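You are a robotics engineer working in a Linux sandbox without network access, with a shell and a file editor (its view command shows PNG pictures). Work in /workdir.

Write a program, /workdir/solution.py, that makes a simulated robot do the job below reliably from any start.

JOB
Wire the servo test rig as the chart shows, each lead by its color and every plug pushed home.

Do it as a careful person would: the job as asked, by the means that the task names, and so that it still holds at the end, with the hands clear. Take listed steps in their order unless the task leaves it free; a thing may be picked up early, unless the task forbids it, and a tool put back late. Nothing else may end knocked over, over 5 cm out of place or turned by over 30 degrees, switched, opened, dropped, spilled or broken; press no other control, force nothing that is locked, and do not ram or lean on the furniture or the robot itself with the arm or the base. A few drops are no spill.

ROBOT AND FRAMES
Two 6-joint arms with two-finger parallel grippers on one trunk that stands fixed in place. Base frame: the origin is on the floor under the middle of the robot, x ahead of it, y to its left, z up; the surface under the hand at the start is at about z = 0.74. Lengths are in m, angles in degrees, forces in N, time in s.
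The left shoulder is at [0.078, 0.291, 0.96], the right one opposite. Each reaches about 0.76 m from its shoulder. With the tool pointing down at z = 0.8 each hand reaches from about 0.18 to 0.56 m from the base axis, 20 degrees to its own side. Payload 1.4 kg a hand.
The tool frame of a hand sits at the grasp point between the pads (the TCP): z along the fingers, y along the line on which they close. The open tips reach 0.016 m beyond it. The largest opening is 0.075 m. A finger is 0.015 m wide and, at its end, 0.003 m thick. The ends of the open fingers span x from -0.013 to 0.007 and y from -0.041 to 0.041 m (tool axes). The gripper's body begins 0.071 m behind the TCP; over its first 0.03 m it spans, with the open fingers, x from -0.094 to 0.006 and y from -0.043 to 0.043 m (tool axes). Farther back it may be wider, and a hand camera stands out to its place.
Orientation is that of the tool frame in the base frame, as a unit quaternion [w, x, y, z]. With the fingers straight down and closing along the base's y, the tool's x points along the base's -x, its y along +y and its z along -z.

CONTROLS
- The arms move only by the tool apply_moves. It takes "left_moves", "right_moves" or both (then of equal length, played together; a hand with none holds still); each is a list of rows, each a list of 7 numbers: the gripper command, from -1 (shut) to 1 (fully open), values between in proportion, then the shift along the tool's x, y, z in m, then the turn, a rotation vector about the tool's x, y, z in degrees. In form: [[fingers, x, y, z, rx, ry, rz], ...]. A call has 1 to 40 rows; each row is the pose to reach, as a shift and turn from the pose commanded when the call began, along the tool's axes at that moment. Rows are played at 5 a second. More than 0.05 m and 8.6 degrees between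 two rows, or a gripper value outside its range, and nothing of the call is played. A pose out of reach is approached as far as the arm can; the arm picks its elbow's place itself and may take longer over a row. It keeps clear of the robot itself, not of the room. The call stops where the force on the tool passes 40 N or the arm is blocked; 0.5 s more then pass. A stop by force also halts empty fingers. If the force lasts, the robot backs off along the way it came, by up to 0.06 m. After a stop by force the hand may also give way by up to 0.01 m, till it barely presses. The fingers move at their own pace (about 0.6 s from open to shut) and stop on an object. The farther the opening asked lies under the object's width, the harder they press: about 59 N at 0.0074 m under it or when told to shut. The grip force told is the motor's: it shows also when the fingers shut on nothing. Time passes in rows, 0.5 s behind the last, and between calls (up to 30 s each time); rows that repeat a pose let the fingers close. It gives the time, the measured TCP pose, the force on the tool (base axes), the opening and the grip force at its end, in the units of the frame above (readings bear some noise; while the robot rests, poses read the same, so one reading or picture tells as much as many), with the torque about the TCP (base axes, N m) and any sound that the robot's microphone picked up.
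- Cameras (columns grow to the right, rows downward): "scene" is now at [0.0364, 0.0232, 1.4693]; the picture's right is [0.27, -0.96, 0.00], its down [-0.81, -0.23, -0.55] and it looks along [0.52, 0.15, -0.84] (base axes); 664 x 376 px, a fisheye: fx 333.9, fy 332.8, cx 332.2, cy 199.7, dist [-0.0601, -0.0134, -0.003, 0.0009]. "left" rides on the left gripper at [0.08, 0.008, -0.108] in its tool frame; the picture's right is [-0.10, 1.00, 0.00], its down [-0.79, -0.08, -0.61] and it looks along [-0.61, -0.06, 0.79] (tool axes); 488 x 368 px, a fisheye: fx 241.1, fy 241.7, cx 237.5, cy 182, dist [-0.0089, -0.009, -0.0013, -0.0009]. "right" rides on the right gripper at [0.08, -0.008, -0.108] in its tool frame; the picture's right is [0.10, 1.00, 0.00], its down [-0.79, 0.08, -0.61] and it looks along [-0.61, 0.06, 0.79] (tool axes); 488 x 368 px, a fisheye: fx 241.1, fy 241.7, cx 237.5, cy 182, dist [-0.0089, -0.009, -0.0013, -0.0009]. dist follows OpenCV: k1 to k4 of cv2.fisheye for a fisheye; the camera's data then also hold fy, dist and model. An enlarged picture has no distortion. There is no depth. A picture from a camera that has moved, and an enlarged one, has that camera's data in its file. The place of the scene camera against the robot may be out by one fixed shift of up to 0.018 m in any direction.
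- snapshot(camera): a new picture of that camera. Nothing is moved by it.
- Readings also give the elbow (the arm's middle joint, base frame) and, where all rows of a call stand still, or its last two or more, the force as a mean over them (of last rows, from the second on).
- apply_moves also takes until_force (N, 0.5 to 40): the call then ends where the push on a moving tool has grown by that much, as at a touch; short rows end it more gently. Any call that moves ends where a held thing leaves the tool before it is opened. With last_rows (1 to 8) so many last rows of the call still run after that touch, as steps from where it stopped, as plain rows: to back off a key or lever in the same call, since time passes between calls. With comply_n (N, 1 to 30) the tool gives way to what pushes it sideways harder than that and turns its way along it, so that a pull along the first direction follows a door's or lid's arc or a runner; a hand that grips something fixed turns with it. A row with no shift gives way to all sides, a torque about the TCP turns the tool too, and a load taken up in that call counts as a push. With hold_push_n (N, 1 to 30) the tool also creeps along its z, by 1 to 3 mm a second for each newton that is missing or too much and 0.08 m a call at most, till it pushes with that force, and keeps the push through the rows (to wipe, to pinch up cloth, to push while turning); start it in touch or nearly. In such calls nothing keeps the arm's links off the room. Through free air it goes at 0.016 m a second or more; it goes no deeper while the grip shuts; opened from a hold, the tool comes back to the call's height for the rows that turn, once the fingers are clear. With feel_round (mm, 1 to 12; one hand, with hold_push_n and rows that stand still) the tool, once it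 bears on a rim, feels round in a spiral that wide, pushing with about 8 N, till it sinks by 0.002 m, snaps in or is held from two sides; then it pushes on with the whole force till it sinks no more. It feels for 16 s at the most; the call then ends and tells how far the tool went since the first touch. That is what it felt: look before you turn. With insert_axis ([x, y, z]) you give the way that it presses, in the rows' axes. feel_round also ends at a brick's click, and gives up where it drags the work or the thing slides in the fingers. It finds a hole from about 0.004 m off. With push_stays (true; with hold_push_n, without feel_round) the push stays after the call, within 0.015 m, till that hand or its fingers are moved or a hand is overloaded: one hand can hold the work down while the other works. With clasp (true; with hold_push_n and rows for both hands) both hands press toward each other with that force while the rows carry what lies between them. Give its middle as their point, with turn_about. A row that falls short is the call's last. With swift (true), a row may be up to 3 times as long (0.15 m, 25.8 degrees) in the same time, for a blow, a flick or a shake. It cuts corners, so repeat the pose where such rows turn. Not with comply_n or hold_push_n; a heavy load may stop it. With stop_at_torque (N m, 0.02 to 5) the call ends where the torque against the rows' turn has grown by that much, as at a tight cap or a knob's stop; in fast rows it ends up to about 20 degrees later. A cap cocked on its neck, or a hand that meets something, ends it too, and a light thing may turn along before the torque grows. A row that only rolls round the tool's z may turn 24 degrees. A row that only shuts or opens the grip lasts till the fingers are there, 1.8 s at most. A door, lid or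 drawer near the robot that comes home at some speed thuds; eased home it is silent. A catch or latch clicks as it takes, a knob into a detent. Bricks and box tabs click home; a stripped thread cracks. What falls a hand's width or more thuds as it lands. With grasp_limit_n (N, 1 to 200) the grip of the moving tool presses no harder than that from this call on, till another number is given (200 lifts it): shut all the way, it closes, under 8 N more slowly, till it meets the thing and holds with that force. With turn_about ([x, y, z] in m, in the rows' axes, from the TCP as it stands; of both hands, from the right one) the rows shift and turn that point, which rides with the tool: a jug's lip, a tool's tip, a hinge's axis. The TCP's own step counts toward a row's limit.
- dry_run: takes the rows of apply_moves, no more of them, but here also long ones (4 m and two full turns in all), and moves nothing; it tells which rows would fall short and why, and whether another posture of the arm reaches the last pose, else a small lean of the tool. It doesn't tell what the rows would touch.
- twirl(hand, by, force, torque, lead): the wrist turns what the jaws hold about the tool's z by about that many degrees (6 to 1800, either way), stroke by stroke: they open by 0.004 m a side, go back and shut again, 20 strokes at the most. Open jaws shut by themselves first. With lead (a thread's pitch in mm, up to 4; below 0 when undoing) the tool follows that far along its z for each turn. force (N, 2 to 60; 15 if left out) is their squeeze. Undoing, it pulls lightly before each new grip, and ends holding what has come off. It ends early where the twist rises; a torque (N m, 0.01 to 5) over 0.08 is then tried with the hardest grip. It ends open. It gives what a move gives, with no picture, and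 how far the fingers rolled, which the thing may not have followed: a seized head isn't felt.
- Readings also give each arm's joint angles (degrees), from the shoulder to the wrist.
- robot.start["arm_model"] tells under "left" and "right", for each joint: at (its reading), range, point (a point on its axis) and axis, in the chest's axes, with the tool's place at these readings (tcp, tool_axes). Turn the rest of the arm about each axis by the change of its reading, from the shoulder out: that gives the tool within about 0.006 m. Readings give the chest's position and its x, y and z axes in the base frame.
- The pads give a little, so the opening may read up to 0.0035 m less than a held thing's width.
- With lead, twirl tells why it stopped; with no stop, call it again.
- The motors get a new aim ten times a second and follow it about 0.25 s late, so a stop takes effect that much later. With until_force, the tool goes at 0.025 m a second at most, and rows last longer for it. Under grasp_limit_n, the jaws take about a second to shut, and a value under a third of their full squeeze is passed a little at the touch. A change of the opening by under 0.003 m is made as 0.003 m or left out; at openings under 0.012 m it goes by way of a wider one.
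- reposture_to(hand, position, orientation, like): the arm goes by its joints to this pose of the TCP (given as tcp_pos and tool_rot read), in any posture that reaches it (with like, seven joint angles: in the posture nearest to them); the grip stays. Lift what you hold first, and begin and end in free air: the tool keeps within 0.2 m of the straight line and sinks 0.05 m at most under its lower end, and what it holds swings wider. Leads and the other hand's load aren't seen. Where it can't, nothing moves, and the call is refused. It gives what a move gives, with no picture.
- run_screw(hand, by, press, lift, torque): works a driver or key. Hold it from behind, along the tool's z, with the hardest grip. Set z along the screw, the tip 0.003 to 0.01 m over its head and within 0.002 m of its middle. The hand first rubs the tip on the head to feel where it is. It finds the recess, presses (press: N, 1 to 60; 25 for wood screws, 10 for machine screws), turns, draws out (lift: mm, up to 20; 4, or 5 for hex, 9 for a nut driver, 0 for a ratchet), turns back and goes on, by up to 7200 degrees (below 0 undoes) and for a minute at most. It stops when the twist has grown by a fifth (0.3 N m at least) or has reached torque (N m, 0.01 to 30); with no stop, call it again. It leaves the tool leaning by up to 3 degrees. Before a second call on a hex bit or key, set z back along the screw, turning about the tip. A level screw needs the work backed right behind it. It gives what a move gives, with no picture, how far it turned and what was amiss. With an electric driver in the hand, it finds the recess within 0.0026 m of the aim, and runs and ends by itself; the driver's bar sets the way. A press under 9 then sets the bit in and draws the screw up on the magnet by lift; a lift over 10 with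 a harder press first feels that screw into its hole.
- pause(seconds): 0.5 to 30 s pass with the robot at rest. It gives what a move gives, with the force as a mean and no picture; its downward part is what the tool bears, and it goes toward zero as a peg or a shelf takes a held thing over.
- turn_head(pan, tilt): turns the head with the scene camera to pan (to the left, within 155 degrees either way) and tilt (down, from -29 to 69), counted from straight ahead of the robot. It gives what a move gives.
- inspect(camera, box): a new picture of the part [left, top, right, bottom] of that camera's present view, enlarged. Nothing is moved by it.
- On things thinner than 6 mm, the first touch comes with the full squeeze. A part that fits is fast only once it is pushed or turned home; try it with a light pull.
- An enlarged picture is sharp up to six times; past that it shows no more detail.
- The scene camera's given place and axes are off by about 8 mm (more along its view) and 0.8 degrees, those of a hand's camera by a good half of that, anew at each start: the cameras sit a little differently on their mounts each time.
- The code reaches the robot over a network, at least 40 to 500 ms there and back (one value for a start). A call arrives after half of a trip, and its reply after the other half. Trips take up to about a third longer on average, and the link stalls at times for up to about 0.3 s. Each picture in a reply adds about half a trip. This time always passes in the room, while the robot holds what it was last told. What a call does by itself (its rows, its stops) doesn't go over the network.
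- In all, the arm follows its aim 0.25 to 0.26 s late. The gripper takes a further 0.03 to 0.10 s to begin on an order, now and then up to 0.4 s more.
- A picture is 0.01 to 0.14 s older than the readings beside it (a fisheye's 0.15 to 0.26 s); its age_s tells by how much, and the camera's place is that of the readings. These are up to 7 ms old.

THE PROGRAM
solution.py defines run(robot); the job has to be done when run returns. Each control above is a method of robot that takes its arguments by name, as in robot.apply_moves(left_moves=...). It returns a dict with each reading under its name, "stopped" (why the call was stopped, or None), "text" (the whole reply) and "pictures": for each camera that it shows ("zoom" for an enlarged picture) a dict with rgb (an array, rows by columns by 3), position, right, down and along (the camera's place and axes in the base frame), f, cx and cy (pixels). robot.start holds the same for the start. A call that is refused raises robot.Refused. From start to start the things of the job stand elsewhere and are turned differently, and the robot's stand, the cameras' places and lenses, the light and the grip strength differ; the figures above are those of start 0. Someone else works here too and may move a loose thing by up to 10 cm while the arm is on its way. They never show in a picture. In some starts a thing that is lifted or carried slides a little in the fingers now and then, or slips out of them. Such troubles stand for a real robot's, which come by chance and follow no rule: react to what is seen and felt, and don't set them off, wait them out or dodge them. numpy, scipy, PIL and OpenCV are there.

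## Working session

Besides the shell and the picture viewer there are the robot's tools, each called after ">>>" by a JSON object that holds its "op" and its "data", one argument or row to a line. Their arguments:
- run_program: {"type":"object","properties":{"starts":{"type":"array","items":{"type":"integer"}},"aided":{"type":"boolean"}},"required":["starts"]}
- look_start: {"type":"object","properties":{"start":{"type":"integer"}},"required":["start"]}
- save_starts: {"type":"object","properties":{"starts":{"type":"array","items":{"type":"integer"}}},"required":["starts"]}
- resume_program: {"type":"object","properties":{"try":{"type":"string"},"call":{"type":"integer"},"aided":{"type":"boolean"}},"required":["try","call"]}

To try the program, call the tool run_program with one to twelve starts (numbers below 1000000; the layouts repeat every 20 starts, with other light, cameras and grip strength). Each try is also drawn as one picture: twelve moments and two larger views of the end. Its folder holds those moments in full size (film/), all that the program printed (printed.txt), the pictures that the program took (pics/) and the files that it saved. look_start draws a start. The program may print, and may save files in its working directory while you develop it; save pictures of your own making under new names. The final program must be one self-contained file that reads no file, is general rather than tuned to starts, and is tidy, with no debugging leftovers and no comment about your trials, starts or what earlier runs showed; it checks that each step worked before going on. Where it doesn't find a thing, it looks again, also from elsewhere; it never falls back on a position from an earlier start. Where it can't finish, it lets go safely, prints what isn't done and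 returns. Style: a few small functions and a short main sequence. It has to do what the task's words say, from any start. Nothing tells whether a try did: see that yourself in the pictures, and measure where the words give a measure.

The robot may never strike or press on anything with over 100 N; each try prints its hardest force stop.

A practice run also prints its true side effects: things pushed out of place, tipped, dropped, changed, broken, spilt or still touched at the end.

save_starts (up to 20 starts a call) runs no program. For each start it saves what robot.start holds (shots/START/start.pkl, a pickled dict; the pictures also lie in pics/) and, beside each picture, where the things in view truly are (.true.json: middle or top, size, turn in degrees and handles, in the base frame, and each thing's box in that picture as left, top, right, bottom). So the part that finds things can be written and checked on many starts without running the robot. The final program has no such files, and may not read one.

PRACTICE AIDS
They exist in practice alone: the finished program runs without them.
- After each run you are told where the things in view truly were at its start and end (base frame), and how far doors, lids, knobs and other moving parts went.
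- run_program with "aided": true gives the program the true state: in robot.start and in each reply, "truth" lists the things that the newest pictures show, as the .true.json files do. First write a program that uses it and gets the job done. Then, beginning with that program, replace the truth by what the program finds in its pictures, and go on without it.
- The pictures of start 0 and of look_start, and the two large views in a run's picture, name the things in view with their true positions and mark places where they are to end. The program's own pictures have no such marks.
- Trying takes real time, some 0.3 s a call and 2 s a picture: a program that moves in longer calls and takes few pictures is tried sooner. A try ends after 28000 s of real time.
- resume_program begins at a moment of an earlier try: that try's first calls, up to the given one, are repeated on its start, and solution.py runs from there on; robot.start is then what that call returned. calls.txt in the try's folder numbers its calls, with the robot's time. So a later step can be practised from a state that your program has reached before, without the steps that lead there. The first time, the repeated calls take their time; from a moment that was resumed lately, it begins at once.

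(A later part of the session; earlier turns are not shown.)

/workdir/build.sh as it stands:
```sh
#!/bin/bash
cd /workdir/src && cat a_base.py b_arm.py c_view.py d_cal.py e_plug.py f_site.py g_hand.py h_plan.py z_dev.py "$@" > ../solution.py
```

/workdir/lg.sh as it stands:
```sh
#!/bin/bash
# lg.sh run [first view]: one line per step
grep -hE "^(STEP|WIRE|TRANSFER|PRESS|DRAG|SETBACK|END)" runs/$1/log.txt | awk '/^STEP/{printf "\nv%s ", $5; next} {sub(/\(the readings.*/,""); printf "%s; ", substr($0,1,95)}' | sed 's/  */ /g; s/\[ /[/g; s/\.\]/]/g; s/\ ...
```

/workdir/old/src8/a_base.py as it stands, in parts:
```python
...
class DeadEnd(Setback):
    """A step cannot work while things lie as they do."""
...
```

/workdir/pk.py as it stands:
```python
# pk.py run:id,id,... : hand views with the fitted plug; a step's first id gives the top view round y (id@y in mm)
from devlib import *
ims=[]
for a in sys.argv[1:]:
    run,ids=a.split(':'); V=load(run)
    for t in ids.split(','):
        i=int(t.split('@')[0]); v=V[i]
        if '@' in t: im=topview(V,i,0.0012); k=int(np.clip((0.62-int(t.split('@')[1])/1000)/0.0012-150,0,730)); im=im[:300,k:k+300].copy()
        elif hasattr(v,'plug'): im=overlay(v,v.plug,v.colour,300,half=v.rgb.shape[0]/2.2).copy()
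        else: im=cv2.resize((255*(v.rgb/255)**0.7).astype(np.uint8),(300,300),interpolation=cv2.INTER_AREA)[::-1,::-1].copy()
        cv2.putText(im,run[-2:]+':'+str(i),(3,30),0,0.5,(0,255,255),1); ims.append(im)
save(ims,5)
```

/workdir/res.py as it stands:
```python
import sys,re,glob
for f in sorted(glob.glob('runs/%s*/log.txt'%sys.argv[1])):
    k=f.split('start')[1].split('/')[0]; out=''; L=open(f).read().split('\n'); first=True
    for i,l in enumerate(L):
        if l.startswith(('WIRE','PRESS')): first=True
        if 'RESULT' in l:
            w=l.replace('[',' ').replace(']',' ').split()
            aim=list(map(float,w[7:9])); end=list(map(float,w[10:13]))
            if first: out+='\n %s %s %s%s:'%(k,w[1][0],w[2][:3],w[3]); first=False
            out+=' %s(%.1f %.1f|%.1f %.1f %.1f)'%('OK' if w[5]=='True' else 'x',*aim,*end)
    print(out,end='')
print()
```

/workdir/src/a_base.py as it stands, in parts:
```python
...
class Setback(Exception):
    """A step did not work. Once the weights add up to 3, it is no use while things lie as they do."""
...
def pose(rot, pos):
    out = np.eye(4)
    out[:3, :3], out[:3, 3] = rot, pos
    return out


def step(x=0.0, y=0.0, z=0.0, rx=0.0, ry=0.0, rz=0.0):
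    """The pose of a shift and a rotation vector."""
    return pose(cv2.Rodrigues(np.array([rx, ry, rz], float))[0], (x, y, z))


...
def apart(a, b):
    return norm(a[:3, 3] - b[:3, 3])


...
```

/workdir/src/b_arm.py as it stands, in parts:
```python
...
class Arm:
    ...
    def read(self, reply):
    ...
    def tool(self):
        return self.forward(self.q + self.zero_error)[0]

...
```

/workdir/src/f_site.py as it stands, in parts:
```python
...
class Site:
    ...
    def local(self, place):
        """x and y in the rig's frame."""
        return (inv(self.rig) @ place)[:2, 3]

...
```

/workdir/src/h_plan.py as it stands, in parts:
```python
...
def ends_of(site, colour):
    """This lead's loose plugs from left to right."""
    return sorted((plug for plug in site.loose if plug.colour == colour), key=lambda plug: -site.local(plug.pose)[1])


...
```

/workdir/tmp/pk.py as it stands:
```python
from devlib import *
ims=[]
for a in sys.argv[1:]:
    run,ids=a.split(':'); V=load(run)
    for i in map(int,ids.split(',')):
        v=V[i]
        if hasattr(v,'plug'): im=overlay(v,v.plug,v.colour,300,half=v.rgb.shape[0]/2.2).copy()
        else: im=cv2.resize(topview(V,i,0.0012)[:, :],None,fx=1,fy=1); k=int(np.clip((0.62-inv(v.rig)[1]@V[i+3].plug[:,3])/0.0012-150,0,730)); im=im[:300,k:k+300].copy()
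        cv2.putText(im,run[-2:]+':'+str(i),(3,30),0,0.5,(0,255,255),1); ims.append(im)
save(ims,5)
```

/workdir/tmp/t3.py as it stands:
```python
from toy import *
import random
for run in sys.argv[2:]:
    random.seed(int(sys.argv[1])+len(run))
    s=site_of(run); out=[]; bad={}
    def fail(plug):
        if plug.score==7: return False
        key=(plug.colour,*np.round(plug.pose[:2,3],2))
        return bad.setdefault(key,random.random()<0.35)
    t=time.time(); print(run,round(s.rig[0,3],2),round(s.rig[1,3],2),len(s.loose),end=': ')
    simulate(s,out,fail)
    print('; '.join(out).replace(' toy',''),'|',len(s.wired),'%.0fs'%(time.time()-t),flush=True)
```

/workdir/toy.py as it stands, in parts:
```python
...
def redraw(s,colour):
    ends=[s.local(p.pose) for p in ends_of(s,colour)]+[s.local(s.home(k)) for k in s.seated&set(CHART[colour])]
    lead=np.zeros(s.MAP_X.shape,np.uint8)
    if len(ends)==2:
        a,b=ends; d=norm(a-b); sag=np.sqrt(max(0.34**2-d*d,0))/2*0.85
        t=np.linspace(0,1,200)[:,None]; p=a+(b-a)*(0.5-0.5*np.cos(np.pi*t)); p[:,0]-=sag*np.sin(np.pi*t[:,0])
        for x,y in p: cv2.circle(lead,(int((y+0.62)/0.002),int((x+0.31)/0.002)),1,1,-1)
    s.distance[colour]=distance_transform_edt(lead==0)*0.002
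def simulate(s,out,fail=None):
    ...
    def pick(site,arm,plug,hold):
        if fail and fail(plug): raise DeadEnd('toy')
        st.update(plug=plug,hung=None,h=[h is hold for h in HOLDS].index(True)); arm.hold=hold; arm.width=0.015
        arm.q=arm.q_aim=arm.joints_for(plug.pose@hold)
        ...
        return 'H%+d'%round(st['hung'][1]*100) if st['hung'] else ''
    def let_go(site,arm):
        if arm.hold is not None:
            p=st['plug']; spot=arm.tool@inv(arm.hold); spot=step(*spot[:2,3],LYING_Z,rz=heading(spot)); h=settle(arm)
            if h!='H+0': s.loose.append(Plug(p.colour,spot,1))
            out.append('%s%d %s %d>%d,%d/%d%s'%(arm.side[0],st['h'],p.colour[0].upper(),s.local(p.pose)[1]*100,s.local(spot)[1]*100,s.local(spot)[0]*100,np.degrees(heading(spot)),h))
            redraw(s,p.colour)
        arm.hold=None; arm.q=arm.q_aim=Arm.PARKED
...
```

```bash
cd /workdir && python3 - <<'E'
s=open('toy.py').read()
s=s.replace("raise DeadEnd('toy')","raise Setback('toy',3)")
s=s.replace("""    def let_go(site,arm):
        if arm.hold is not None:""","""    def let_go(site,arm):
        if arm.hold is not None and out[-1:]==['PINCH']:
            c=st['plug']; d=(arm.tool@inv(arm.hold)-c.pose)[:2,3]; p=min(ends_of(s,c.colour),key=lambda p:apart(p.pose@step(x=-.065),c.pose))
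            s.loose=[o for o in s.loose if o is not p]+[p._replace(pose=step(*d)@p.pose)]; redraw(s,c.colour)
            out[-1]='DRAG %s %s at %s by %s'%(c.colour[0],(s.local(p.pose)*100).round(),(s.local(c.pose)*100).round(),(d*100).round())
        elif arm.hold is not None:""")
open('toy.py','w').write(s)
E
ls tmp/site_* | head -30; time ./py tmp/t3.py 1 020_start0 021_start12 026_start22 026_start34 2>&1 | cut -c1-900
```

```text
tmp/site_020_start0_None.pkl
tmp/site_020_start1_None.pkl
tmp/site_020_start2_None.pkl
tmp/site_021_start12_None.pkl
tmp/site_021_start8_None.pkl
tmp/site_023_start14_None.pkl
tmp/site_023_start15_None.pkl
tmp/site_023_start18_None.pkl
020_start0 0.52 0.04 12: l1 B 28>49,-9/0H-12; l0 B 38>41,-9/0; r0 W -34>-49,-9/0; r0 W -27>-41,-9/0; r:G8(-17); r:G9(-23); !red; l:R1(19)H+9; l:R0(36); r:Y11(4)H+6; !yellow; DRAG y [-13. -27.] at [-19. -31.] by [-4. -7.]; !yellow; DRAG y [-17. -34.] at [-22. -34.] by [-0.  8.]; !yellow; PULL; r:Y11(-34)H+6; !yellow; DRAG y [-13. -27.] at [-19. -31.] by [-4. -7.]; !yellow; DRAG y [-17. -34.] at [-22. -34.] by [-0.  8.]; !yellow; PULL; r:Y11(-34)H-12; r:Y10(-46); l:O2(-3)H-12; l:O4(10); r0 W -41>14,-9/27H-12; !white; !white; DRAG w [-9. 14.] at [-17.  13.] by [-7.  4.]; l:W3(18)H+9; !white; PULL; l:W3(14)H-12; !white; DRAG w [-13.   2.] at [-20.   4.] by [-4.  7.]; !white; DRAG w [-17.   9.] at [-22.  12.] by [-0. -8.]; !white; PULL; l:W3(14)H+9; !white; DRAG w [-13.  24.] at [-20.  23.] by [-7. -4.] | 9 15s
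021_start12 0.47 0.14 12: l0 B 34>49,-9/0; l0 B 27>41,-9/0; r1 W -35>-49,-9/0; !white; !white; DRAG w [ -7. -30.] at [-12. -31.] by [-4. -7.]; r0 W -37>-42,-9/0H+12; !white; r1 W -30>-36,-9/0H-12; r0 W -36>-42,-9/0; r:G9(-21); r:G8(-16); l:R0(20); !red; DRAG r [-10.  14.] at [-17.  17.] by [-0.  8.]; l:R1(22); !yellow; l1 Y 9>-23,-9/0H-6; !yellow; r:Y10(-23)H+20; !yellow; PULL; r:Y10(-27)H-9; r1 Y -36>-34,-9/0; !yellow; DRAG y [-10. -34.] at [-16. -34.] by [-4.  7.]; r1 Y -26>-34,-9/0; DRAG y [-10. -34.] at [-16. -34.] by [-4.  7.]; r1 Y -26>-34,-9/0; PULL; r:Y10(-27)H+20; !yellow; DRAG y [-13. -10.] at [-18. -11.] by [-4. -7.]; !yellow; DRAG y [-17. -16.] at [-23. -20.] by [ 0. -8.]; r1 Y -24>-34,-9/0; !yellow; PULL; r:Y10(-27)H-9; r1 Y -36>-34,-9/0; !yellow; l:O2(-4)H-12; !orange | 6 197s
026_start22 0.52 0.04 12: l0 B 33>47,-9/0; l1 B 27>41,-9/0; r1 W -27>-49,-9/0H+12; !white; !white; DRAG w [-13. -38.] at [-19. -39.] by [0. 8.]; r0 W -30>-41,-9/0H+12; !white; r0 W -30>-41,-15/0H-12; r:G8(-17); r:G9(-24); l:R0(30); l:R1(23); !yellow; l0 Y 10>-11,-7/0H-6; !yellow; r:Y10(-11)H+16; !yellow; PULL; r:Y10(-27)H-12; r:Y11(-38); !orange; l:O4(-11)H+12; !orange; DRAG o [-13.  18.] at [-20.  16.] by [-0. -8.]; l:O2(9); l:B6(47)H-6; !blue; DRAG b [-13. -12.] at [-19.  -7.] by [-4.  7.]; !blue; DRAG b [-17.  -5.] at [-23.  -5.] by [-0.  8.]; l0 B 2>-11,-9/0; r:B7(-11); !white; r:W5(-53)H-16; l:W3(-13) | 12 68s
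026_start34 0.53 0.02 12: l1 B 27>49,-9/2H-12; l0 B 38>41,-9/2; r0 W -37>-49,-9/2; !white; !white; DRAG w [-10. -31.] at [-16. -32.] by [-4. -7.]; r0 W -37>-41,-9/2H+12; !white; r0 W -30>-41,-15/2H-12; r:G8(-17); r:G9(-24); l:R0(23); l:R1(17); !yellow; l0 Y 10>-1,-9/2H-9; !yellow; r:Y10(-1)H+20; !yellow; PULL; r:Y10(-27)H-12; r:Y11(-38); !orange; r0 O -13>5,-9/2H+6; !orange; l:O4(5)H-12; l:O2(-6); !blue; !blue; DRAG b [-10.  50.] at [-16.  49.] by [-8.  0.]; l1 B 50>-3,-9/2H+6; r:B7(-3); !blue; PULL; r:B7(-11)H+12; r:B6(0); r0 W -41>14,-9/2H-12; !white; l:W3(14)H+9; !white; DRAG w [-13.  24.] at [-20.  23.] by [-4. -7.]; !white; PULL; l:W3(14)H+9 | 11 92s
real	6m46.640s
user	6m31.571s
sys	0m15.012s
```

```bash
cd /workdir && ./build.sh && cp solution.py old/sol_028.py && python3 -c "import ast;ast.parse(open('solution.py').read())"
```

```text
(no output)
```

>>> {"op": "run_program", "data": {
  "starts": [61,63,64,65,67,69,70,71,72,74,75,76],
  "aided": false
}}

```text
start 61: the program ran to its end; ended at 1919 s after 823 calls; force stops 0; side effects: none; picture: runs/028_start61/film.png
truly, at the start (base frame, m): red lead middle [0.363, 0.274, 0.743]; red plug middle [0.465, 0.293, 0.747], turned -98.0 degrees; red plug middle [0.455, 0.225, 0.747], turned -98.0 degrees; orange lead middle [0.362, -0.099, 0.743]; orange plug middle [0.466, -0.088, 0.747], turned -103.0 degrees; orange plug middle [0.451, -0.154, 0.747], turned -103.0 degrees; white lead middle [0.281, -0.359, 0.743]; white plug middle [0.373, -0.312, 0.747], turned -82.0 degrees; white plug middle [0.383, -0.379, 0.747], turned -82.0 degrees; blue lead middle [0.256, 0.339, 0.743]; blue plug middle [0.359, 0.361, 0.747], turned -97.0 degrees; blue plug middle [0.351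, 0.294, 0.747], turned -97.0 degrees; green lead middle [0.358, -0.271, 0.743]; green plug middle [0.446, -0.217, 0.747], turned -73.0 degrees; green plug middle [0.466, -0.282, 0.747], turned -73.0 degrees; yellow lead middle [0.31, 0.06, 0.743]
truly, at the end (base frame, m): red lead middle [0.408, 0.307, 0.759]; red plug middle [0.505, 0.34, 0.776], turned -90.0 degrees; red plug middle [0.505, 0.269, 0.776], turned -90.0 degrees; orange lead middle [0.415, 0.138, 0.758]; orange plug middle [0.505, 0.221, 0.776], turned -90.0 degrees; orange plug middle [0.505, 0.055, 0.776], turned -90.0 degrees; white lead middle [0.412, 0.069, 0.759]; white plug middle [0.504, 0.14, 0.776], turned -90.0 degrees; white plug middle [0.504, 0.005, 0.776], turned -90.0 degrees; blue lead middle [0.408, -0.081, 0.759]; blue plug middle [0.506, -0.045, 0.776], turned -89.0 degrees; blue plug middle [0.506, -0.116, 0.776], turned -90.0 degrees; green lead middle [0.409, -0.185, 0.76]; green plug middle [0.506, -0.164, 0.776], turned -90.0 degrees; green plug middle [0.506, -0.226, 0.776], turned -90.0 degrees; yellow lead middle [0.408, -0.312, 0.759]
All twelve plugs have snapped home and are seen in their sockets.

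start 63: the program ran to its end; ended at 1748 s after 798 calls; force stops 0; side effects: none; picture: runs/028_start63/film.png
truly, at the start (base frame, m): red lead middle [0.289, 0.34, 0.743]; red plug middle [0.387, 0.376, 0.747], turned -89.0 degrees; red plug middle [0.389, 0.308, 0.747], turned -89.0 degrees; orange lead middle [0.369, 0.063, 0.743]; orange plug middle [0.47, 0.087, 0.747], turned -95.0 degrees; orange plug middle [0.464, 0.02, 0.747], turned -95.0 degrees; white lead middle [0.336, -0.253, 0.743]; white plug middle [0.41, -0.181, 0.747], turned -65.0 degrees; white plug middle [0.44, -0.242, 0.747], turned -64.0 degrees; blue lead middle [0.333, 0.491, 0.743]; blue plug middle [0.437, 0.509, 0.747], turned -99.0 degrees; blue plug middle [0.427, 0.442, 0.747], turned -99.0 degrees; green lead middle [0.353, -0.136, 0.743]; green plug middle [0.41, -0.048, 0.747], turned -52.0 degrees; green plug middle [0.452, -0.102, 0.747], turned -52.0 degrees; yellow lead middle [0.376, 0.212, 0.743]
truly, at the end (base frame, m): red lead middle [0.408, 0.459, 0.758]; red plug middle [0.505, 0.49, 0.776], turned -90.0 degrees; red plug middle [0.505, 0.419, 0.776], turned -90.0 degrees; orange lead middle [0.415, 0.289, 0.758]; orange plug middle [0.504, 0.371, 0.776], turned -89.0 degrees; orange plug middle [0.505, 0.205, 0.776], turned -90.0 degrees; white lead middle [0.412, 0.224, 0.758]; white plug middle [0.504, 0.29, 0.776], turned -90.0 degrees; white plug middle [0.504, 0.155, 0.776], turned -90.0 degrees; blue lead middle [0.409, 0.063, 0.759]; blue plug middle [0.506, 0.105, 0.776], turned -89.0 degrees; blue plug middle [0.506, 0.034, 0.776], turned -90.0 degrees; green lead middle [0.409, -0.038, 0.758]; green plug middle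 [0.506, -0.014, 0.776], turned -90.0 degrees; green plug middle [0.506, -0.076, 0.776], turned -90.0 degrees; yellow lead middle [0.408, -0.162, 0.759]
All twelve plugs have snapped home and are seen in their sockets.

start 64: the program ran to its end; ended at 1661 s after 841 calls; force stops 0; side effects: none; picture: runs/028_start64/film.png
truly, at the start (base frame, m): red lead middle [0.233, 0.41, 0.743]; red plug middle [0.336, 0.394, 0.747], turned -118.0 degrees; red plug middle [0.304, 0.333, 0.747], turned -118.0 degrees; orange lead middle [0.261, 0.122, 0.743]; orange plug middle [0.347, 0.182, 0.747], turned -74.0 degrees; orange plug middle [0.366, 0.116, 0.747], turned -74.0 degrees; white lead middle [0.275, -0.151, 0.743]; white plug middle [0.376, -0.128, 0.747], turned -96.0 degrees; white plug middle [0.369, -0.195, 0.747], turned -96.0 degrees; blue lead middle [0.221, 0.547, 0.743]; blue plug middle [0.318, 0.588, 0.747], turned -86.0 degrees; blue plug middle [0.323, 0.52, 0.747], turned -86.0 degrees; green lead middle [0.281, -0.055, 0.743]; green plug middle [0.357, 0.018, 0.747], turned -65.0 degrees; green plug middle [0.386, -0.044, 0.747], turned -65.0 degrees; yellow lead middle [0.293, 0.316, 0.743]
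truly, at the end (base frame, m): red lead middle [0.358, 0.51, 0.759]; red plug middle [0.454, 0.54, 0.777], turned -90.0 degrees; red plug middle [0.455, 0.469, 0.776], turned -90.0 degrees; orange lead middle [0.365, 0.337, 0.758]; orange plug middle [0.455, 0.421, 0.776], turned -90.0 degrees; orange plug middle [0.455, 0.255, 0.776], turned -90.0 degrees; white lead middle [0.362, 0.274, 0.758]; white plug middle [0.454, 0.34, 0.776], turned -90.0 degrees; white plug middle [0.454, 0.205, 0.776], turned -90.0 degrees; blue lead middle [0.359, 0.114, 0.759]; blue plug middle [0.456, 0.155, 0.776], turned -90.0 degrees; blue plug middle [0.456, 0.084, 0.776], turned -90.0 degrees; green lead middle [0.359, 0.012, 0.758]; green plug middle [0.456, 0.036, 0.776], turned -90.0 degrees; green plug middle [0.457, -0.026, 0.776], turned -90.0 degrees; yellow lead middle [0.359, -0.105, 0.759]
All twelve plugs have snapped home and are seen in their sockets.

start 65: the program ran to its end; ended at 1514 s after 783 calls; force stops 0; side effects: none; picture: runs/028_start65/film.png
truly, at the start (base frame, m): red lead middle [0.311, 0.278, 0.743]; red plug middle [0.411, 0.308, 0.747], turned -92.0 degrees; red plug middle [0.409, 0.24, 0.747], turned -92.0 degrees; orange lead middle [0.295, -0.022, 0.743]; orange plug middle [0.378, 0.041, 0.747], turned -72.0 degrees; orange plug middle [0.4, -0.023, 0.747], turned -72.0 degrees; white lead middle [0.305, -0.264, 0.743]; white plug middle [0.408, -0.276, 0.747], turned -116.0 degrees; white plug middle [0.378, -0.338, 0.747], turned -116.0 degrees; blue lead middle [0.336, 0.394, 0.743]; blue plug middle [0.431, 0.44, 0.747], turned -83.0 degrees; blue plug middle [0.439, 0.373, 0.747], turned -83.0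 degrees; green lead middle [0.314, -0.157, 0.743]; green plug middle [0.402, -0.098, 0.747], turned -75.0 degrees; green plug middle [0.419, -0.164, 0.747], turned -75.0 degrees; yellow lead middle [0.36, 0.085, 0.743]
truly, at the end (base frame, m): red lead middle [0.408, 0.358, 0.759]; red plug middle [0.505, 0.39, 0.776], turned -90.0 degrees; red plug middle [0.505, 0.319, 0.776], turned -90.0 degrees; orange lead middle [0.415, 0.188, 0.758]; orange plug middle [0.505, 0.271, 0.776], turned -90.0 degrees; orange plug middle [0.505, 0.105, 0.776], turned -90.0 degrees; white lead middle [0.412, 0.123, 0.76]; white plug middle [0.504, 0.19, 0.776], turned -90.0 degrees; white plug middle [0.504, 0.055, 0.776], turned -90.0 degrees; blue lead middle [0.409, -0.036, 0.759]; blue plug middle [0.506, 0.005, 0.776], turned -90.0 degrees; blue plug middle [0.506, -0.066, 0.776], turned -90.0 degrees; green lead middle [0.409, -0.146, 0.759]; green plug middle [0.506, -0.114, 0.776], turned -90.0 degrees; green plug middle [0.506, -0.176, 0.776], turned -90.0 degrees; yellow lead middle [0.408, -0.257, 0.758]
All twelve plugs have snapped home and are seen in their sockets.

start 67: the program ran to its end; ended at 1411 s after 736 calls; force stops 0; side effects: none; picture: runs/028_start67/film.png
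truly, at the start (base frame, m): red lead middle [0.349, 0.348, 0.743]; red plug middle [0.449, 0.378, 0.747], turned -93.0 degrees; red plug middle [0.446, 0.31, 0.747], turned -93.0 degrees; orange lead middle [0.317, 0.054, 0.743]; orange plug middle [0.416, 0.087, 0.747], turned -91.0 degrees; orange plug middle [0.415, 0.019, 0.747], turned -91.0 degrees; white lead middle [0.255, -0.157, 0.743]; white plug middle [0.355, -0.132, 0.747], turned -95.0 degrees; white plug middle [0.349, -0.2, 0.747], turned -95.0 degrees; blue lead middle [0.36, 0.472, 0.743]; blue plug middle [0.465, 0.487, 0.747], turned -101.0 degrees; blue plug middle [0.453, 0.42, 0.747], turned -101.0 degrees; green lead middle [0.365, -0.109, 0.743]; green plug middle [0.442, -0.079, 0.747], turned -65.0 degrees; green plug middle [0.471, -0.141, 0.747], turned -65.0 degrees; yellow lead middle [0.307, 0.243, 0.743]
truly, at the end (base frame, m): red lead middle [0.408, 0.459, 0.758]; red plug middle [0.505, 0.49, 0.776], turned -90.0 degrees; red plug middle [0.505, 0.419, 0.776], turned -90.0 degrees; orange lead middle [0.415, 0.29, 0.758]; orange plug middle [0.504, 0.371, 0.775], turned -90.0 degrees; orange plug middle [0.505, 0.205, 0.776], turned -90.0 degrees; white lead middle [0.412, 0.224, 0.759]; white plug middle [0.504, 0.29, 0.776], turned -90.0 degrees; white plug middle [0.504, 0.155, 0.776], turned -90.0 degrees; blue lead middle [0.409, 0.067, 0.758]; blue plug middle [0.506, 0.105, 0.776], turned -90.0 degrees; blue plug middle [0.506, 0.034, 0.776], turned -90.0 degrees; green lead middle [0.427, -0.005, 0.759]; green plug middle [0.506, -0.014, 0.776], turned -90.0 degrees; green plug middle [0.506, -0.076, 0.776], turned -89.0 degrees; yellow lead middle [0.408,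 -0.161, 0.759]
All twelve plugs have snapped home and are seen in their sockets.

start 69: the program ran to its end; ended at 1438 s after 769 calls; force stops 0; side effects: none; picture: runs/028_start69/film.png
truly, at the start (base frame, m): red lead middle [0.319, 0.335, 0.743]; red plug middle [0.404, 0.396, 0.747], turned -73.0 degrees; red plug middle [0.423, 0.331, 0.747], turned -73.0 degrees; orange lead middle [0.359, 0.098, 0.743]; orange plug middle [0.46, 0.122, 0.747], turned -96.0 degrees; orange plug middle [0.454, 0.054, 0.747], turned -96.0 degrees; white lead middle [0.317, -0.148, 0.743]; white plug middle [0.421, -0.144, 0.747], turned -107.0 degrees; white plug middle [0.401, -0.209, 0.747], turned -107.0 degrees; blue lead middle [0.249, 0.46, 0.743]; blue plug middle [0.344, 0.507, 0.747], turned -82.0 degrees; blue plug middle [0.353, 0.44, 0.747], turned -82.0 degrees; green lead middle [0.28, -0.063, 0.743]; green plug middle [0.366, -0.001, 0.747], turned -73.0 degrees; green plug middle [0.386, -0.066, 0.747], turned -73.0 degrees; yellow lead middle [0.303, 0.197, 0.743]
truly, at the end (base frame, m): red lead middle [0.408, 0.459, 0.758]; red plug middle [0.504, 0.49, 0.776], turned -90.0 degrees; red plug middle [0.505, 0.419, 0.776], turned -90.0 degrees; orange lead middle [0.415, 0.289, 0.758]; orange plug middle [0.504, 0.371, 0.776], turned -90.0 degrees; orange plug middle [0.505, 0.205, 0.776], turned -90.0 degrees; white lead middle [0.412, 0.224, 0.759]; white plug middle [0.504, 0.29, 0.776], turned -90.0 degrees; white plug middle [0.504, 0.155, 0.776], turned -90.0 degrees; blue lead middle [0.409, 0.065, 0.759]; blue plug middle [0.506, 0.105, 0.776], turned -90.0 degrees; blue plug middle [0.506, 0.034, 0.776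], turned -90.0 degrees; green lead middle [0.409, -0.055, 0.762]; green plug middle [0.506, -0.014, 0.776], turned -90.0 degrees; green plug middle [0.503, -0.077, 0.776], turned -85.0 degrees; yellow lead middle [0.409, -0.162, 0.758]
All twelve plugs have snapped home and are seen in their sockets.

start 70: the program ran to its end; ended at 1460 s after 742 calls; force stops 0; side effects: none; picture: runs/028_start70/film.png
truly, at the start (base frame, m): red lead middle [0.299, 0.294, 0.743]; red plug middle [0.401, 0.313, 0.747], turned -98.0 degrees; red plug middle [0.391, 0.246, 0.747], turned -98.0 degrees; orange lead middle [0.352, -0.017, 0.743]; orange plug middle [0.44, 0.039, 0.747], turned -76.0 degrees; orange plug middle [0.456, -0.027, 0.747], turned -76.0 degrees; white lead middle [0.27, -0.221, 0.743]; white plug middle [0.368, -0.256, 0.747], turned -129.0 degrees; white plug middle [0.325, -0.309, 0.747], turned -129.0 degrees; blue lead middle [0.37, 0.371, 0.743]; blue plug middle [0.465, 0.42, 0.747], turned -82.0 degrees; blue plug middle [0.475, 0.353, 0.747], turned -82.0 degrees; green lead middle [0.346, -0.113, 0.743]; green plug middle [0.451, -0.118, 0.747], turned -111.0 degrees; green plug middle [0.427, -0.181, 0.747], turned -111.0 degrees; yellow lead middle [0.341, 0.159, 0.743]
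truly, at the end (base frame, m): red lead middle [0.408, 0.358, 0.759]; red plug middle [0.505, 0.39, 0.776], turned -90.0 degrees; red plug middle [0.505, 0.319, 0.776], turned -90.0 degrees; orange lead middle [0.415, 0.188, 0.758]; orange plug middle [0.504, 0.271, 0.775], turned -90.0 degrees; orange plug middle [0.505, 0.105, 0.776], turned -90.0 degrees; white lead middle [0.412, 0.123, 0.759]; white plug middle [0.504, 0.19, 0.776], turned -90.0 degrees; white plug middle [0.504, 0.055, 0.776], turned -90.0 degrees; blue lead middle [0.408, -0.027, 0.76]; blue plug middle [0.506, 0.005, 0.776], turned -90.0 degrees; blue plug middle [0.506, -0.066, 0.777], turned -89.0 degrees; green lead middle [0.439, -0.097, 0.774]; green plug middle [0.506, -0.114, 0.776], turned -91.0 degrees; green plug middle [0.506, -0.175, 0.776], turned -93.0 degrees; yellow lead middle [0.408, -0.261, 0.758]
All twelve plugs have snapped home and are seen in their sockets.

start 71: the program ran to its end; ended at 1607 s after 736 calls; force stops 0; side effects: none; picture: runs/028_start71/film.png
truly, at the start (base frame, m): red lead middle [0.365, 0.407, 0.743]; red plug middle [0.469, 0.411, 0.747], turned -107.0 degrees; red plug middle [0.449, 0.346, 0.747], turned -107.0 degrees; orange lead middle [0.283, 0.153, 0.743]; orange plug middle [0.372, 0.207, 0.747], turned -78.0 degrees; orange plug middle [0.387, 0.141, 0.747], turned -78.0 degrees; white lead middle [0.229, -0.132, 0.743]; white plug middle [0.312, -0.071, 0.747], turned -72.0 degrees; white plug middle [0.332, -0.135, 0.747], turned -72.0 degrees; blue lead middle [0.314, 0.546, 0.743]; blue plug middle [0.41, 0.592, 0.747], turned -83.0 degrees; blue plug middle [0.418, 0.525, 0.747], turned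 -83.0 degrees; green lead middle [0.315, -0.026, 0.743]; green plug middle [0.391, 0.042, 0.747], turned -61.0 degrees; green plug middle [0.424, -0.018, 0.747], turned -61.0 degrees; yellow lead middle [0.364, 0.275, 0.743]
truly, at the end (base frame, m): red lead middle [0.409, 0.51, 0.758]; red plug middle [0.505, 0.54, 0.776], turned -90.0 degrees; red plug middle [0.505, 0.469, 0.776], turned -90.0 degrees; orange lead middle [0.415, 0.339, 0.758]; orange plug middle [0.505, 0.421, 0.775], turned -90.0 degrees; orange plug middle [0.505, 0.255, 0.776], turned -90.0 degrees; white lead middle [0.412, 0.274, 0.758]; white plug middle [0.504, 0.34, 0.776], turned -90.0 degrees; white plug middle [0.504, 0.205, 0.776], turned -90.0 degrees; blue lead middle [0.409, 0.115, 0.759]; blue plug middle [0.506, 0.155, 0.776], turned -90.0 degrees; blue plug middle [0.506, 0.084, 0.776], turned -90.0 degrees; green lead middle [0.409, 0.013, 0.759]; green plug middle [0.506, 0.036, 0.776], turned -90.0 degrees; green plug middle [0.506, -0.026, 0.776], turned -90.0 degrees; yellow lead middle [0.408, -0.11, 0.759]
All twelve plugs have snapped home and are seen in their sockets.

start 72: the program ran to its end; ended at 1637 s after 814 calls; force stops 0; side effects: none; picture: runs/028_start72/film.png
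truly, at the start (base frame, m): red lead middle [0.302, 0.372, 0.743]; red plug middle [0.404, 0.35, 0.747], turned -121.0 degrees; red plug middle [0.369, 0.292, 0.747], turned -121.0 degrees; orange lead middle [0.293, 0.042, 0.743]; orange plug middle [0.375, 0.106, 0.747], turned -71.0 degrees; orange plug middle [0.397, 0.042, 0.747], turned -71.0 degrees; white lead middle [0.287, -0.12, 0.745]; white plug middle [0.397, -0.154, 0.747], turned -124.0 degrees; white plug middle [0.328, -0.21, 0.747], turned -128.0 degrees; blue lead middle [0.3, 0.484, 0.743]; blue plug middle [0.406, 0.492, 0.747], turned -105.0 degrees; blue plug middle [0.389, 0.426, 0.747], turned -105.0 degrees; green lead middle [0.29, -0.091, 0.744]; green plug middle [0.368, -0.019, 0.747], turned -61.0 degrees; green plug middle [0.386, -0.067, 0.747], turned -56.0 degrees; yellow lead middle [0.243, 0.176, 0.743]
truly, at the end (base frame, m): red lead middle [0.358, 0.459, 0.758]; red plug middle [0.455, 0.49, 0.776], turned -90.0 degrees; red plug middle [0.455, 0.419, 0.775], turned -90.0 degrees; orange lead middle [0.365, 0.289, 0.758]; orange plug middle [0.455, 0.371, 0.775], turned -90.0 degrees; orange plug middle [0.455, 0.205, 0.776], turned -90.0 degrees; white lead middle [0.363, 0.228, 0.758]; white plug middle [0.454, 0.29, 0.776], turned -90.0 degrees; white plug middle [0.454, 0.155, 0.776], turned -90.0 degrees; blue lead middle [0.359, 0.065, 0.759]; blue plug middle [0.456, 0.105, 0.776], turned -90.0 degrees; blue plug middle [0.456, 0.034, 0.776], turned -90.0 degrees; green lead middle [0.36, -0.054, 0.759]; green plug middle [0.456, -0.014, 0.776], turned -90.0 degrees; green plug middle [0.456, -0.077, 0.776], turned -89.0 degrees; yellow lead middle [0.359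, -0.153, 0.758]
All twelve plugs have snapped home and are seen in their sockets.

start 74: the program ran to its end; ended at 1642 s after 770 calls; force stops 0; side effects: none; picture: runs/028_start74/film.png
truly, at the start (base frame, m): red lead middle [0.363, 0.221, 0.745]; red plug middle [0.467, 0.235, 0.747], turned -105.0 degrees; red plug middle [0.45, 0.169, 0.747], turned -105.0 degrees; orange lead middle [0.322, -0.135, 0.743]; orange plug middle [0.405, -0.074, 0.747], turned -72.0 degrees; orange plug middle [0.427, -0.138, 0.747], turned -73.0 degrees; white lead middle [0.328, -0.353, 0.743]; white plug middle [0.424, -0.314, 0.747], turned -87.0 degrees; white plug middle [0.428, -0.382, 0.747], turned -87.0 degrees; blue lead middle [0.255, 0.241, 0.743]; blue plug middle [0.355, 0.275, 0.747], turned -90.0 degrees; blue plug middle [0.355, 0.207, 0.747], turned -90.0 degrees; green lead middle [0.309, -0.218, 0.743]; green plug middle [0.409, -0.181, 0.747], turned -88.0 degrees; green plug middle [0.409, -0.249, 0.747], turned -90.0 degrees; yellow lead middle [0.305, 0.12, 0.743]
truly, at the end (base frame, m): red lead middle [0.419, 0.304, 0.762]; red plug middle [0.505, 0.34, 0.776], turned 90.0 degrees; red plug middle [0.505, 0.269, 0.776], turned 90.0 degrees; orange lead middle [0.415, 0.138, 0.758]; orange plug middle [0.505, 0.221, 0.776], turned -90.0 degrees; orange plug middle [0.505, 0.055, 0.776], turned -90.0 degrees; white lead middle [0.413, 0.068, 0.759]; white plug middle [0.504, 0.14, 0.776], turned -90.0 degrees; white plug middle [0.504, 0.005, 0.776], turned -90.0 degrees; blue lead middle [0.409, -0.076, 0.758]; blue plug middle [0.506, -0.045, 0.776], turned -90.0 degrees; blue plug middle [0.506, -0.116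, 0.776], turned -90.0 degrees; green lead middle [0.408, -0.195, 0.758]; green plug middle [0.506, -0.164, 0.776], turned -89.0 degrees; green plug middle [0.506, -0.226, 0.776], turned -90.0 degrees; yellow lead middle [0.408, -0.312, 0.759]
All twelve plugs have snapped home and are seen in their sockets.

start 75: the program ran to its end; ended at 1339 s after 740 calls; force stops 0; side effects: none; picture: runs/028_start75/film.png
truly, at the start (base frame, m): red lead middle [0.333, 0.274, 0.743]; red plug middle [0.437, 0.272, 0.747], turned -110.0 degrees; red plug middle [0.414, 0.208, 0.747], turned -110.0 degrees; orange lead middle [0.289, -0.013, 0.744]; orange plug middle [0.393, 0.009, 0.747], turned -93.0 degrees; orange plug middle [0.381, -0.055, 0.747], turned -95.0 degrees; white lead middle [0.365, -0.314, 0.743]; white plug middle [0.468, -0.311, 0.747], turned -108.0 degrees; white plug middle [0.447, -0.376, 0.747], turned -108.0 degrees; blue lead middle [0.344, 0.366, 0.743]; blue plug middle [0.446, 0.396, 0.747], turned -92.0 degrees; blue plug middle [0.443, 0.328, 0.747], turned -92.0 degrees; green lead middle [0.329, -0.096, 0.743]; green plug middle [0.435, -0.1, 0.747], turned -111.0 degrees; green plug middle [0.411, -0.164, 0.747], turned -111.0 degrees; yellow lead middle [0.306, 0.075, 0.743]
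truly, at the end (base frame, m): red lead middle [0.408, 0.357, 0.758]; red plug middle [0.504, 0.39, 0.775], turned -90.0 degrees; red plug middle [0.505, 0.319, 0.776], turned -90.0 degrees; orange lead middle [0.415, 0.189, 0.758]; orange plug middle [0.504, 0.271, 0.775], turned -90.0 degrees; orange plug middle [0.505, 0.105, 0.776], turned -90.0 degrees; white lead middle [0.412, 0.124, 0.759]; white plug middle [0.504, 0.19, 0.776], turned -90.0 degrees; white plug middle [0.504, 0.056, 0.776], turned -91.0 degrees; blue lead middle [0.409, -0.025, 0.758]; blue plug middle [0.506, 0.005, 0.776], turned -90.0 degrees; blue plug middle [0.506, -0.066, 0.776], turned -90.0 degrees; green lead middle [0.409, -0.146, 0.759]; green plug middle [0.507, -0.114, 0.776], turned -90.0 degrees; green plug middle [0.507, -0.176, 0.776], turned -90.0 degrees; yellow lead middle [0.408, -0.258, 0.759]
All twelve plugs have snapped home and are seen in their sockets.

start 76: the program ran to its end; ended at 1432 s after 750 calls; force stops 0; side effects: none; picture: runs/028_start76/film.png
truly, at the start (base frame, m): red lead middle [0.322, 0.3, 0.743]; red plug middle [0.402, 0.367, 0.747], turned -69.0 degrees; red plug middle [0.426, 0.303, 0.747], turned -69.0 degrees; orange lead middle [0.328, 0.084, 0.743]; orange plug middle [0.431, 0.099, 0.747], turned -101.0 degrees; orange plug middle [0.419, 0.032, 0.747], turned -101.0 degrees; white lead middle [0.359, -0.246, 0.743]; white plug middle [0.455, -0.208, 0.747], turned -87.0 degrees; white plug middle [0.458, -0.276, 0.747], turned -87.0 degrees; blue lead middle [0.334, 0.508, 0.743]; blue plug middle [0.434, 0.543, 0.747], turned -89.0 degrees; blue plug middle [0.435, 0.475, 0.747], turned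 -89.0 degrees; green lead middle [0.332, -0.102, 0.743]; green plug middle [0.401, -0.022, 0.747], turned -60.0 degrees; green plug middle [0.436, -0.081, 0.747], turned -60.0 degrees; yellow lead middle [0.343, 0.171, 0.743]
truly, at the end (base frame, m): red lead middle [0.408, 0.458, 0.758]; red plug middle [0.505, 0.49, 0.776], turned -89.0 degrees; red plug middle [0.505, 0.419, 0.776], turned -90.0 degrees; orange lead middle [0.415, 0.288, 0.758]; orange plug middle [0.504, 0.371, 0.776], turned -89.0 degrees; orange plug middle [0.505, 0.205, 0.776], turned -90.0 degrees; white lead middle [0.412, 0.223, 0.758]; white plug middle [0.504, 0.29, 0.776], turned -90.0 degrees; white plug middle [0.504, 0.155, 0.776], turned -90.0 degrees; blue lead middle [0.409, 0.065, 0.759]; blue plug middle [0.506, 0.105, 0.776], turned -90.0 degrees; blue plug middle [0.506, 0.034, 0.776], turned -90.0 degrees; green lead middle [0.409, -0.039, 0.759]; green plug middle [0.506, -0.014, 0.776], turned -90.0 degrees; green plug middle [0.506, -0.076, 0.776], turned -90.0 degrees; yellow lead middle [0.408, -0.161, 0.759]
All twelve plugs have snapped home and are seen in their sockets.
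```

```bash
cd /workdir; ./lg.sh 028_start69; grep -nE "green seats|pop|RESULT.*green|heard" runs/028_start69/log.txt | cut -c1-170
```

```text
v11 T white [-119 -357] >[-95 -500] 0 r 0 0; 
v17 T white [-105 -315] >[-95 -420] 0 r 0 0; 
v23 T blue [-177 360] >[-95 500] 0 l 1 0; 
v30 T blue [-139 295] >[-95 420] 0 l 0 0; 
v36 W green [-136 -214] >9 r b28 0; 
v51 W green [-126 -115] >8 r b34 0; 
v64 W red [-117 248] >0 l b25 0; 
v78 W red [-90 198] >1 l b16 0; 
v91 W yellow [-114 34] >11 r b14 0.06; 
v105 W yellow [-102 -234] >10 r b23 0; !! has slid in the fingers; 
v115 W yellow [-97 -260] >10 r b23 0; 
v131 W orange [-60 -26] >2 l b10 -0.12; 
v144 W orange [-139 96] >4 l b-11 0; 
v158 W blue [-95 417] >7 l b-31 0.12; 
v172 W blue [-110 9] >6 l b-23 0; 
v185 T white [-95 -418] >[-125 20] 0 r 0 -0.12; 
v191 W white [-115 4] >3 l b0 -0.12; 
v205 W white [-123 23] >5 l b-17 0; 
v219 END t 1437.4; 

58:   green seats [(0.2, 2), (0.2, 2)] [(0.97, -156, -149, 19), (0.97, -136, -214, 15)]
75:   green seats [(0.2, 2), (0.19, 2)] [(0.97, -156, -149, 19), (0.97, -136, -214, 15)]
92:   green seats [(0.2, 2), (0.2, 2)] [(0.97, -156, -149, 19), (0.97, -136, -214, 15)]
111:   green seats [(0.2, 2), (0.2, 2)] [(0.97, -156, -149, 19), (0.97, -136, -214, 15)]
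128:   green seats [(0.19, 2), (0.2, 2)] [(0.97, -156, -149, 19), (0.97, -136, -214, 15)]
162:   !! right 400.6 ['heard: snap']
167:   RESULT right green 9 26 True aim [-0.15 -0.73] end [1.04 0.15 0.07]
173:   green seats [(0.19, 2), (0.97, -2)] [(0.97, -126, -115, 45)]
201:   !! right 476.1 ['heard: snap']
206:   RESULT right green 8 26 True aim [-0.38  0.05] end [ 1.07 -0.1   0.08]
212:   green seats [(0.96, -1), (0.97, -2)] []
244:   !! left 551.8 ['heard: snap']
255:   green seats [(0.96, -2), (0.96, -2)] []
282:   !! left 624.1 ['heard: snap', 'stopped in row 16 (left hand): the arm was blocked; the commanded pose is now the measured one']
293:   green seats [(0.96, -2), (0.96, -2)] []
326:   !! right 734.0 ['heard: snap', 'stopped in row 15 (right hand): the arm was blocked; the commanded pose is now the measured one']
337:   green seats [(0.96, -2), (0.97, -2)] []
362:   green seats [(0.96, -2), (0.87, -4)] []
395:   !! right 877.0 ['heard: snap', 'stopped in row 16 (right hand): the arm was blocked; the commanded pose is now the measured one']
406:   green seats [(0.96, -2), (0.89, -5)] []
436:   !! left 966.1 ['heard: snap', 'stopped in row 16 (left hand): the arm was blocked; the commanded pose is now the measured one']
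447:   green seats [(0.96, -2), (0.88, -4)] []
478:   !! left 1042.1 ['heard: snap', 'stopped in row 15 (left hand): the arm was blocked; the commanded pose is now the measured one']
489:   green seats [(0.96, -2), (0.88, -4)] []
519:   !! left 1132.3 ['heard: snap']
530:   green seats [(0.96, -2), (0.88, -4)] []
557:   !! left 1200.3 ['heard: snap']
568:   green seats [(0.96, -2), (0.88, -4)] []
586:   green seats [(0.96, -2), (0.89, -5)] []
618:   !! left 1355.3 ['heard: snap', 'stopped in row 15 (left hand): the arm was blocked; the commanded pose is now the measured one']
629:   green seats [(0.96, -2), (0.88, -4)] []
658:   !! left 1429.5 ['heard: snap']
669:   green seats [(0.96, -2), (0.88, -5)] []
```

```bash
cd /workdir && for s in 61 63 64 65 67 69 70 71 72 74 75 76; do echo "== $s steps $(grep -c ^STEP runs/028_start$s/log.txt) pops $(grep -c 'heard.*pop' runs/028_start$s/log.txt)"; ./lg.sh 028_start$s | grep -E '!!|DRAG|PRESS'; done; python3 res.py 028 | tail -15
```

```text
== 61 steps 19 pops 0
== 63 steps 19 pops 0
== 64 steps 24 pops 0
v39 W green [-115 -180] >8 l b-35 0; !! out of reach; 
v49 W green [-94 -228] >9 r b35 0; !! out of reach; 
== 65 steps 19 pops 0
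v102 W yellow [-95 -379] >11 r b2 0; !! does not line up; 
== 67 steps 19 pops 0
== 69 steps 19 pops 0
v105 W yellow [-102 -234] >10 r b23 0; !! has slid in the fingers; 
== 70 steps 18 pops 0
== 71 steps 18 pops 0
== 72 steps 23 pops 0
v29 T white [-62 -300] >[-95 -420] 0 r 0 0; !! has moved; 
== 74 steps 20 pops 0
v115 W orange [-115 -72] >2 l b-8 -0.12; !! no fit
== 75 steps 18 pops 0
== 76 steps 19 pops 0
 75 l whi5: OK(-0.0 0.9|1.0 0.5 -0.1)
 75 l blu6: OK(0.1 -0.5|1.1 0.1 0.1)
 75 r blu7: OK(0.4 0.0|1.1 -0.2 0.2)
 76 r gre8: OK(-0.2 0.2|1.1 -0.1 -0.1)
 76 r gre9: OK(0.4 1.4|0.8 -0.1 0.5)
 76 l red0: OK(-0.1 0.6|-0.1 -0.6 0.1)
 76 l red1: OK(-0.1 1.3|0.4 -0.0 0.1)
 76 r yel11: OK(0.5 0.5|0.2 -0.9 0.5)
 76 r yel10: OK(0.4 0.7|1.1 -0.0 0.5)
 76 l ora2: OK(0.1 -0.2|0.7 -0.3 -0.3)
 76 l ora4: OK(-0.5 0.0|0.5 -0.1 0.3)
 76 l blu7: OK(0.1 -0.1|1.3 -0.1 -0.2)
 76 l blu6: OK(0.0 0.4|0.9 -0.1 0.1)
 76 l whi3: OK(-0.1 0.3|0.9 -0.1 0.1)
 76 l whi5: OK(0.2 -0.1|0.7 0.0 0.1)
```

```bash
cd /workdir && sed -n 339,368p runs/028_start69/log.txt | cut -c1-200; ./py pk.py 028_start69:105@-230,108,109,110,111,112,113,114,115@-230,219@-230
```

```text
WIRE yellow [-102. -234.] -> 10 right bearing 23 0
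   find0.02 #108 yellow score 0.86 share 0.89 [409.2  -78.03 747.26] [-0.16 -0.73] 39.7
   find0.10 #108 yellow score 0.92 share 0.89 [409.24 -77.95 747.  ] [-0.33 -2.08] 39.8
   chosen #108 yellow score 0.86 share 0.00 [409.2  -78.03 747.26] [-0.16 -0.73] 39.7
   find0.02 #109 yellow score 0.85 share 0.94 [410.33 -79.32 747.13] [ 0.02 -0.55] 39.0
   pick miss 0 [ 9.92  2.88 15.85  0.01 -1.56  0.79]
   find0.02 #110 yellow score 0.67 share 0.83 [410.02 -78.84 746.78] [ 1.46 -0.91] 40.1
   pick miss 4 [ 2.56  0.73  2.39  0.15 -0.29 -0.99]
   find0.02 #111 yellow score 0.67 share 0.81 [408.18 -80.69 748.22] [ 1.64 -0.06] 44.9
   pick miss 7 [ 4.7   0.02 -0.66 -0.03 -1.26 -4.57]
   find0.02 #112 yellow score 0.72 share 0.80 [411.41 -83.67 747.62] [ 1.26 -0.16] 42.3
   pick miss 8 [ 0.74  4.35  1.35  0.25 -0.33  2.14]
   width 0.0162
   hold #113 yellow score -7.90 share 1.50 [ 380.98 -112.15  792.24] [ 0.78 45.23] 16.0
   hold #114 yellow score -7.90 share 1.50 [ 394.63 -118.06  790.6 ] [-0.27 53.02] 13.9
   hold [ -3.7    0.     7.2    0.   -23.98   0.  ] 0.0158
   laid [ 400.15 -116.64  760.5 ]
SETBACK yellow the yellow plug has slid in the fingers
STEP t 808.9 view 115 wired [0, 1, 8, 9, 11]
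   red seats [(0.97, -2), (0.97, -2)] []
   orange seats [(0.19, 2), (0.18, 2)] [(0.98, -67, -93, -4), (0.98, -60, -26, -4)]
   white seats [(0.26, -7), (0.35, 2)] [(0.96, -95, -418, 0), (0.94, -91, -497, -7)]
   blue seats [(0.23, -11), (0.19, 2)] [(0.93, -121, 471, 15), (0.92, -95, 417, 15)]
   green seats [(0.96, -2), (0.87, -4)] []
   yellow seats [(0.19, 2), (0.82, 0)] [(0.83, -97, -260, 26)]
WIRE yellow [ -97. -260.] -> 10 right bearing 23 0
   find0.02 #118 yellow score 0.91 share 1.00 [ 414.55 -103.77  746.94] [-0.01 -0.5 ] 28.6
   find0.10 #118 yellow score 0.96 share 0.97 [ 414.92 -103.54  746.27] [-0.69 -2.48] 28.4
   chosen #118 yellow score 0.93 share 0.00 [ 414.55 -103.77  746.94] [-0.01 -0.5 ] 28.6
   find0.02 #119 yellow score 0.79 share 0.93 [ 414.71 -103.31  746.97] [ 0.07 -1.05] 27.3
```

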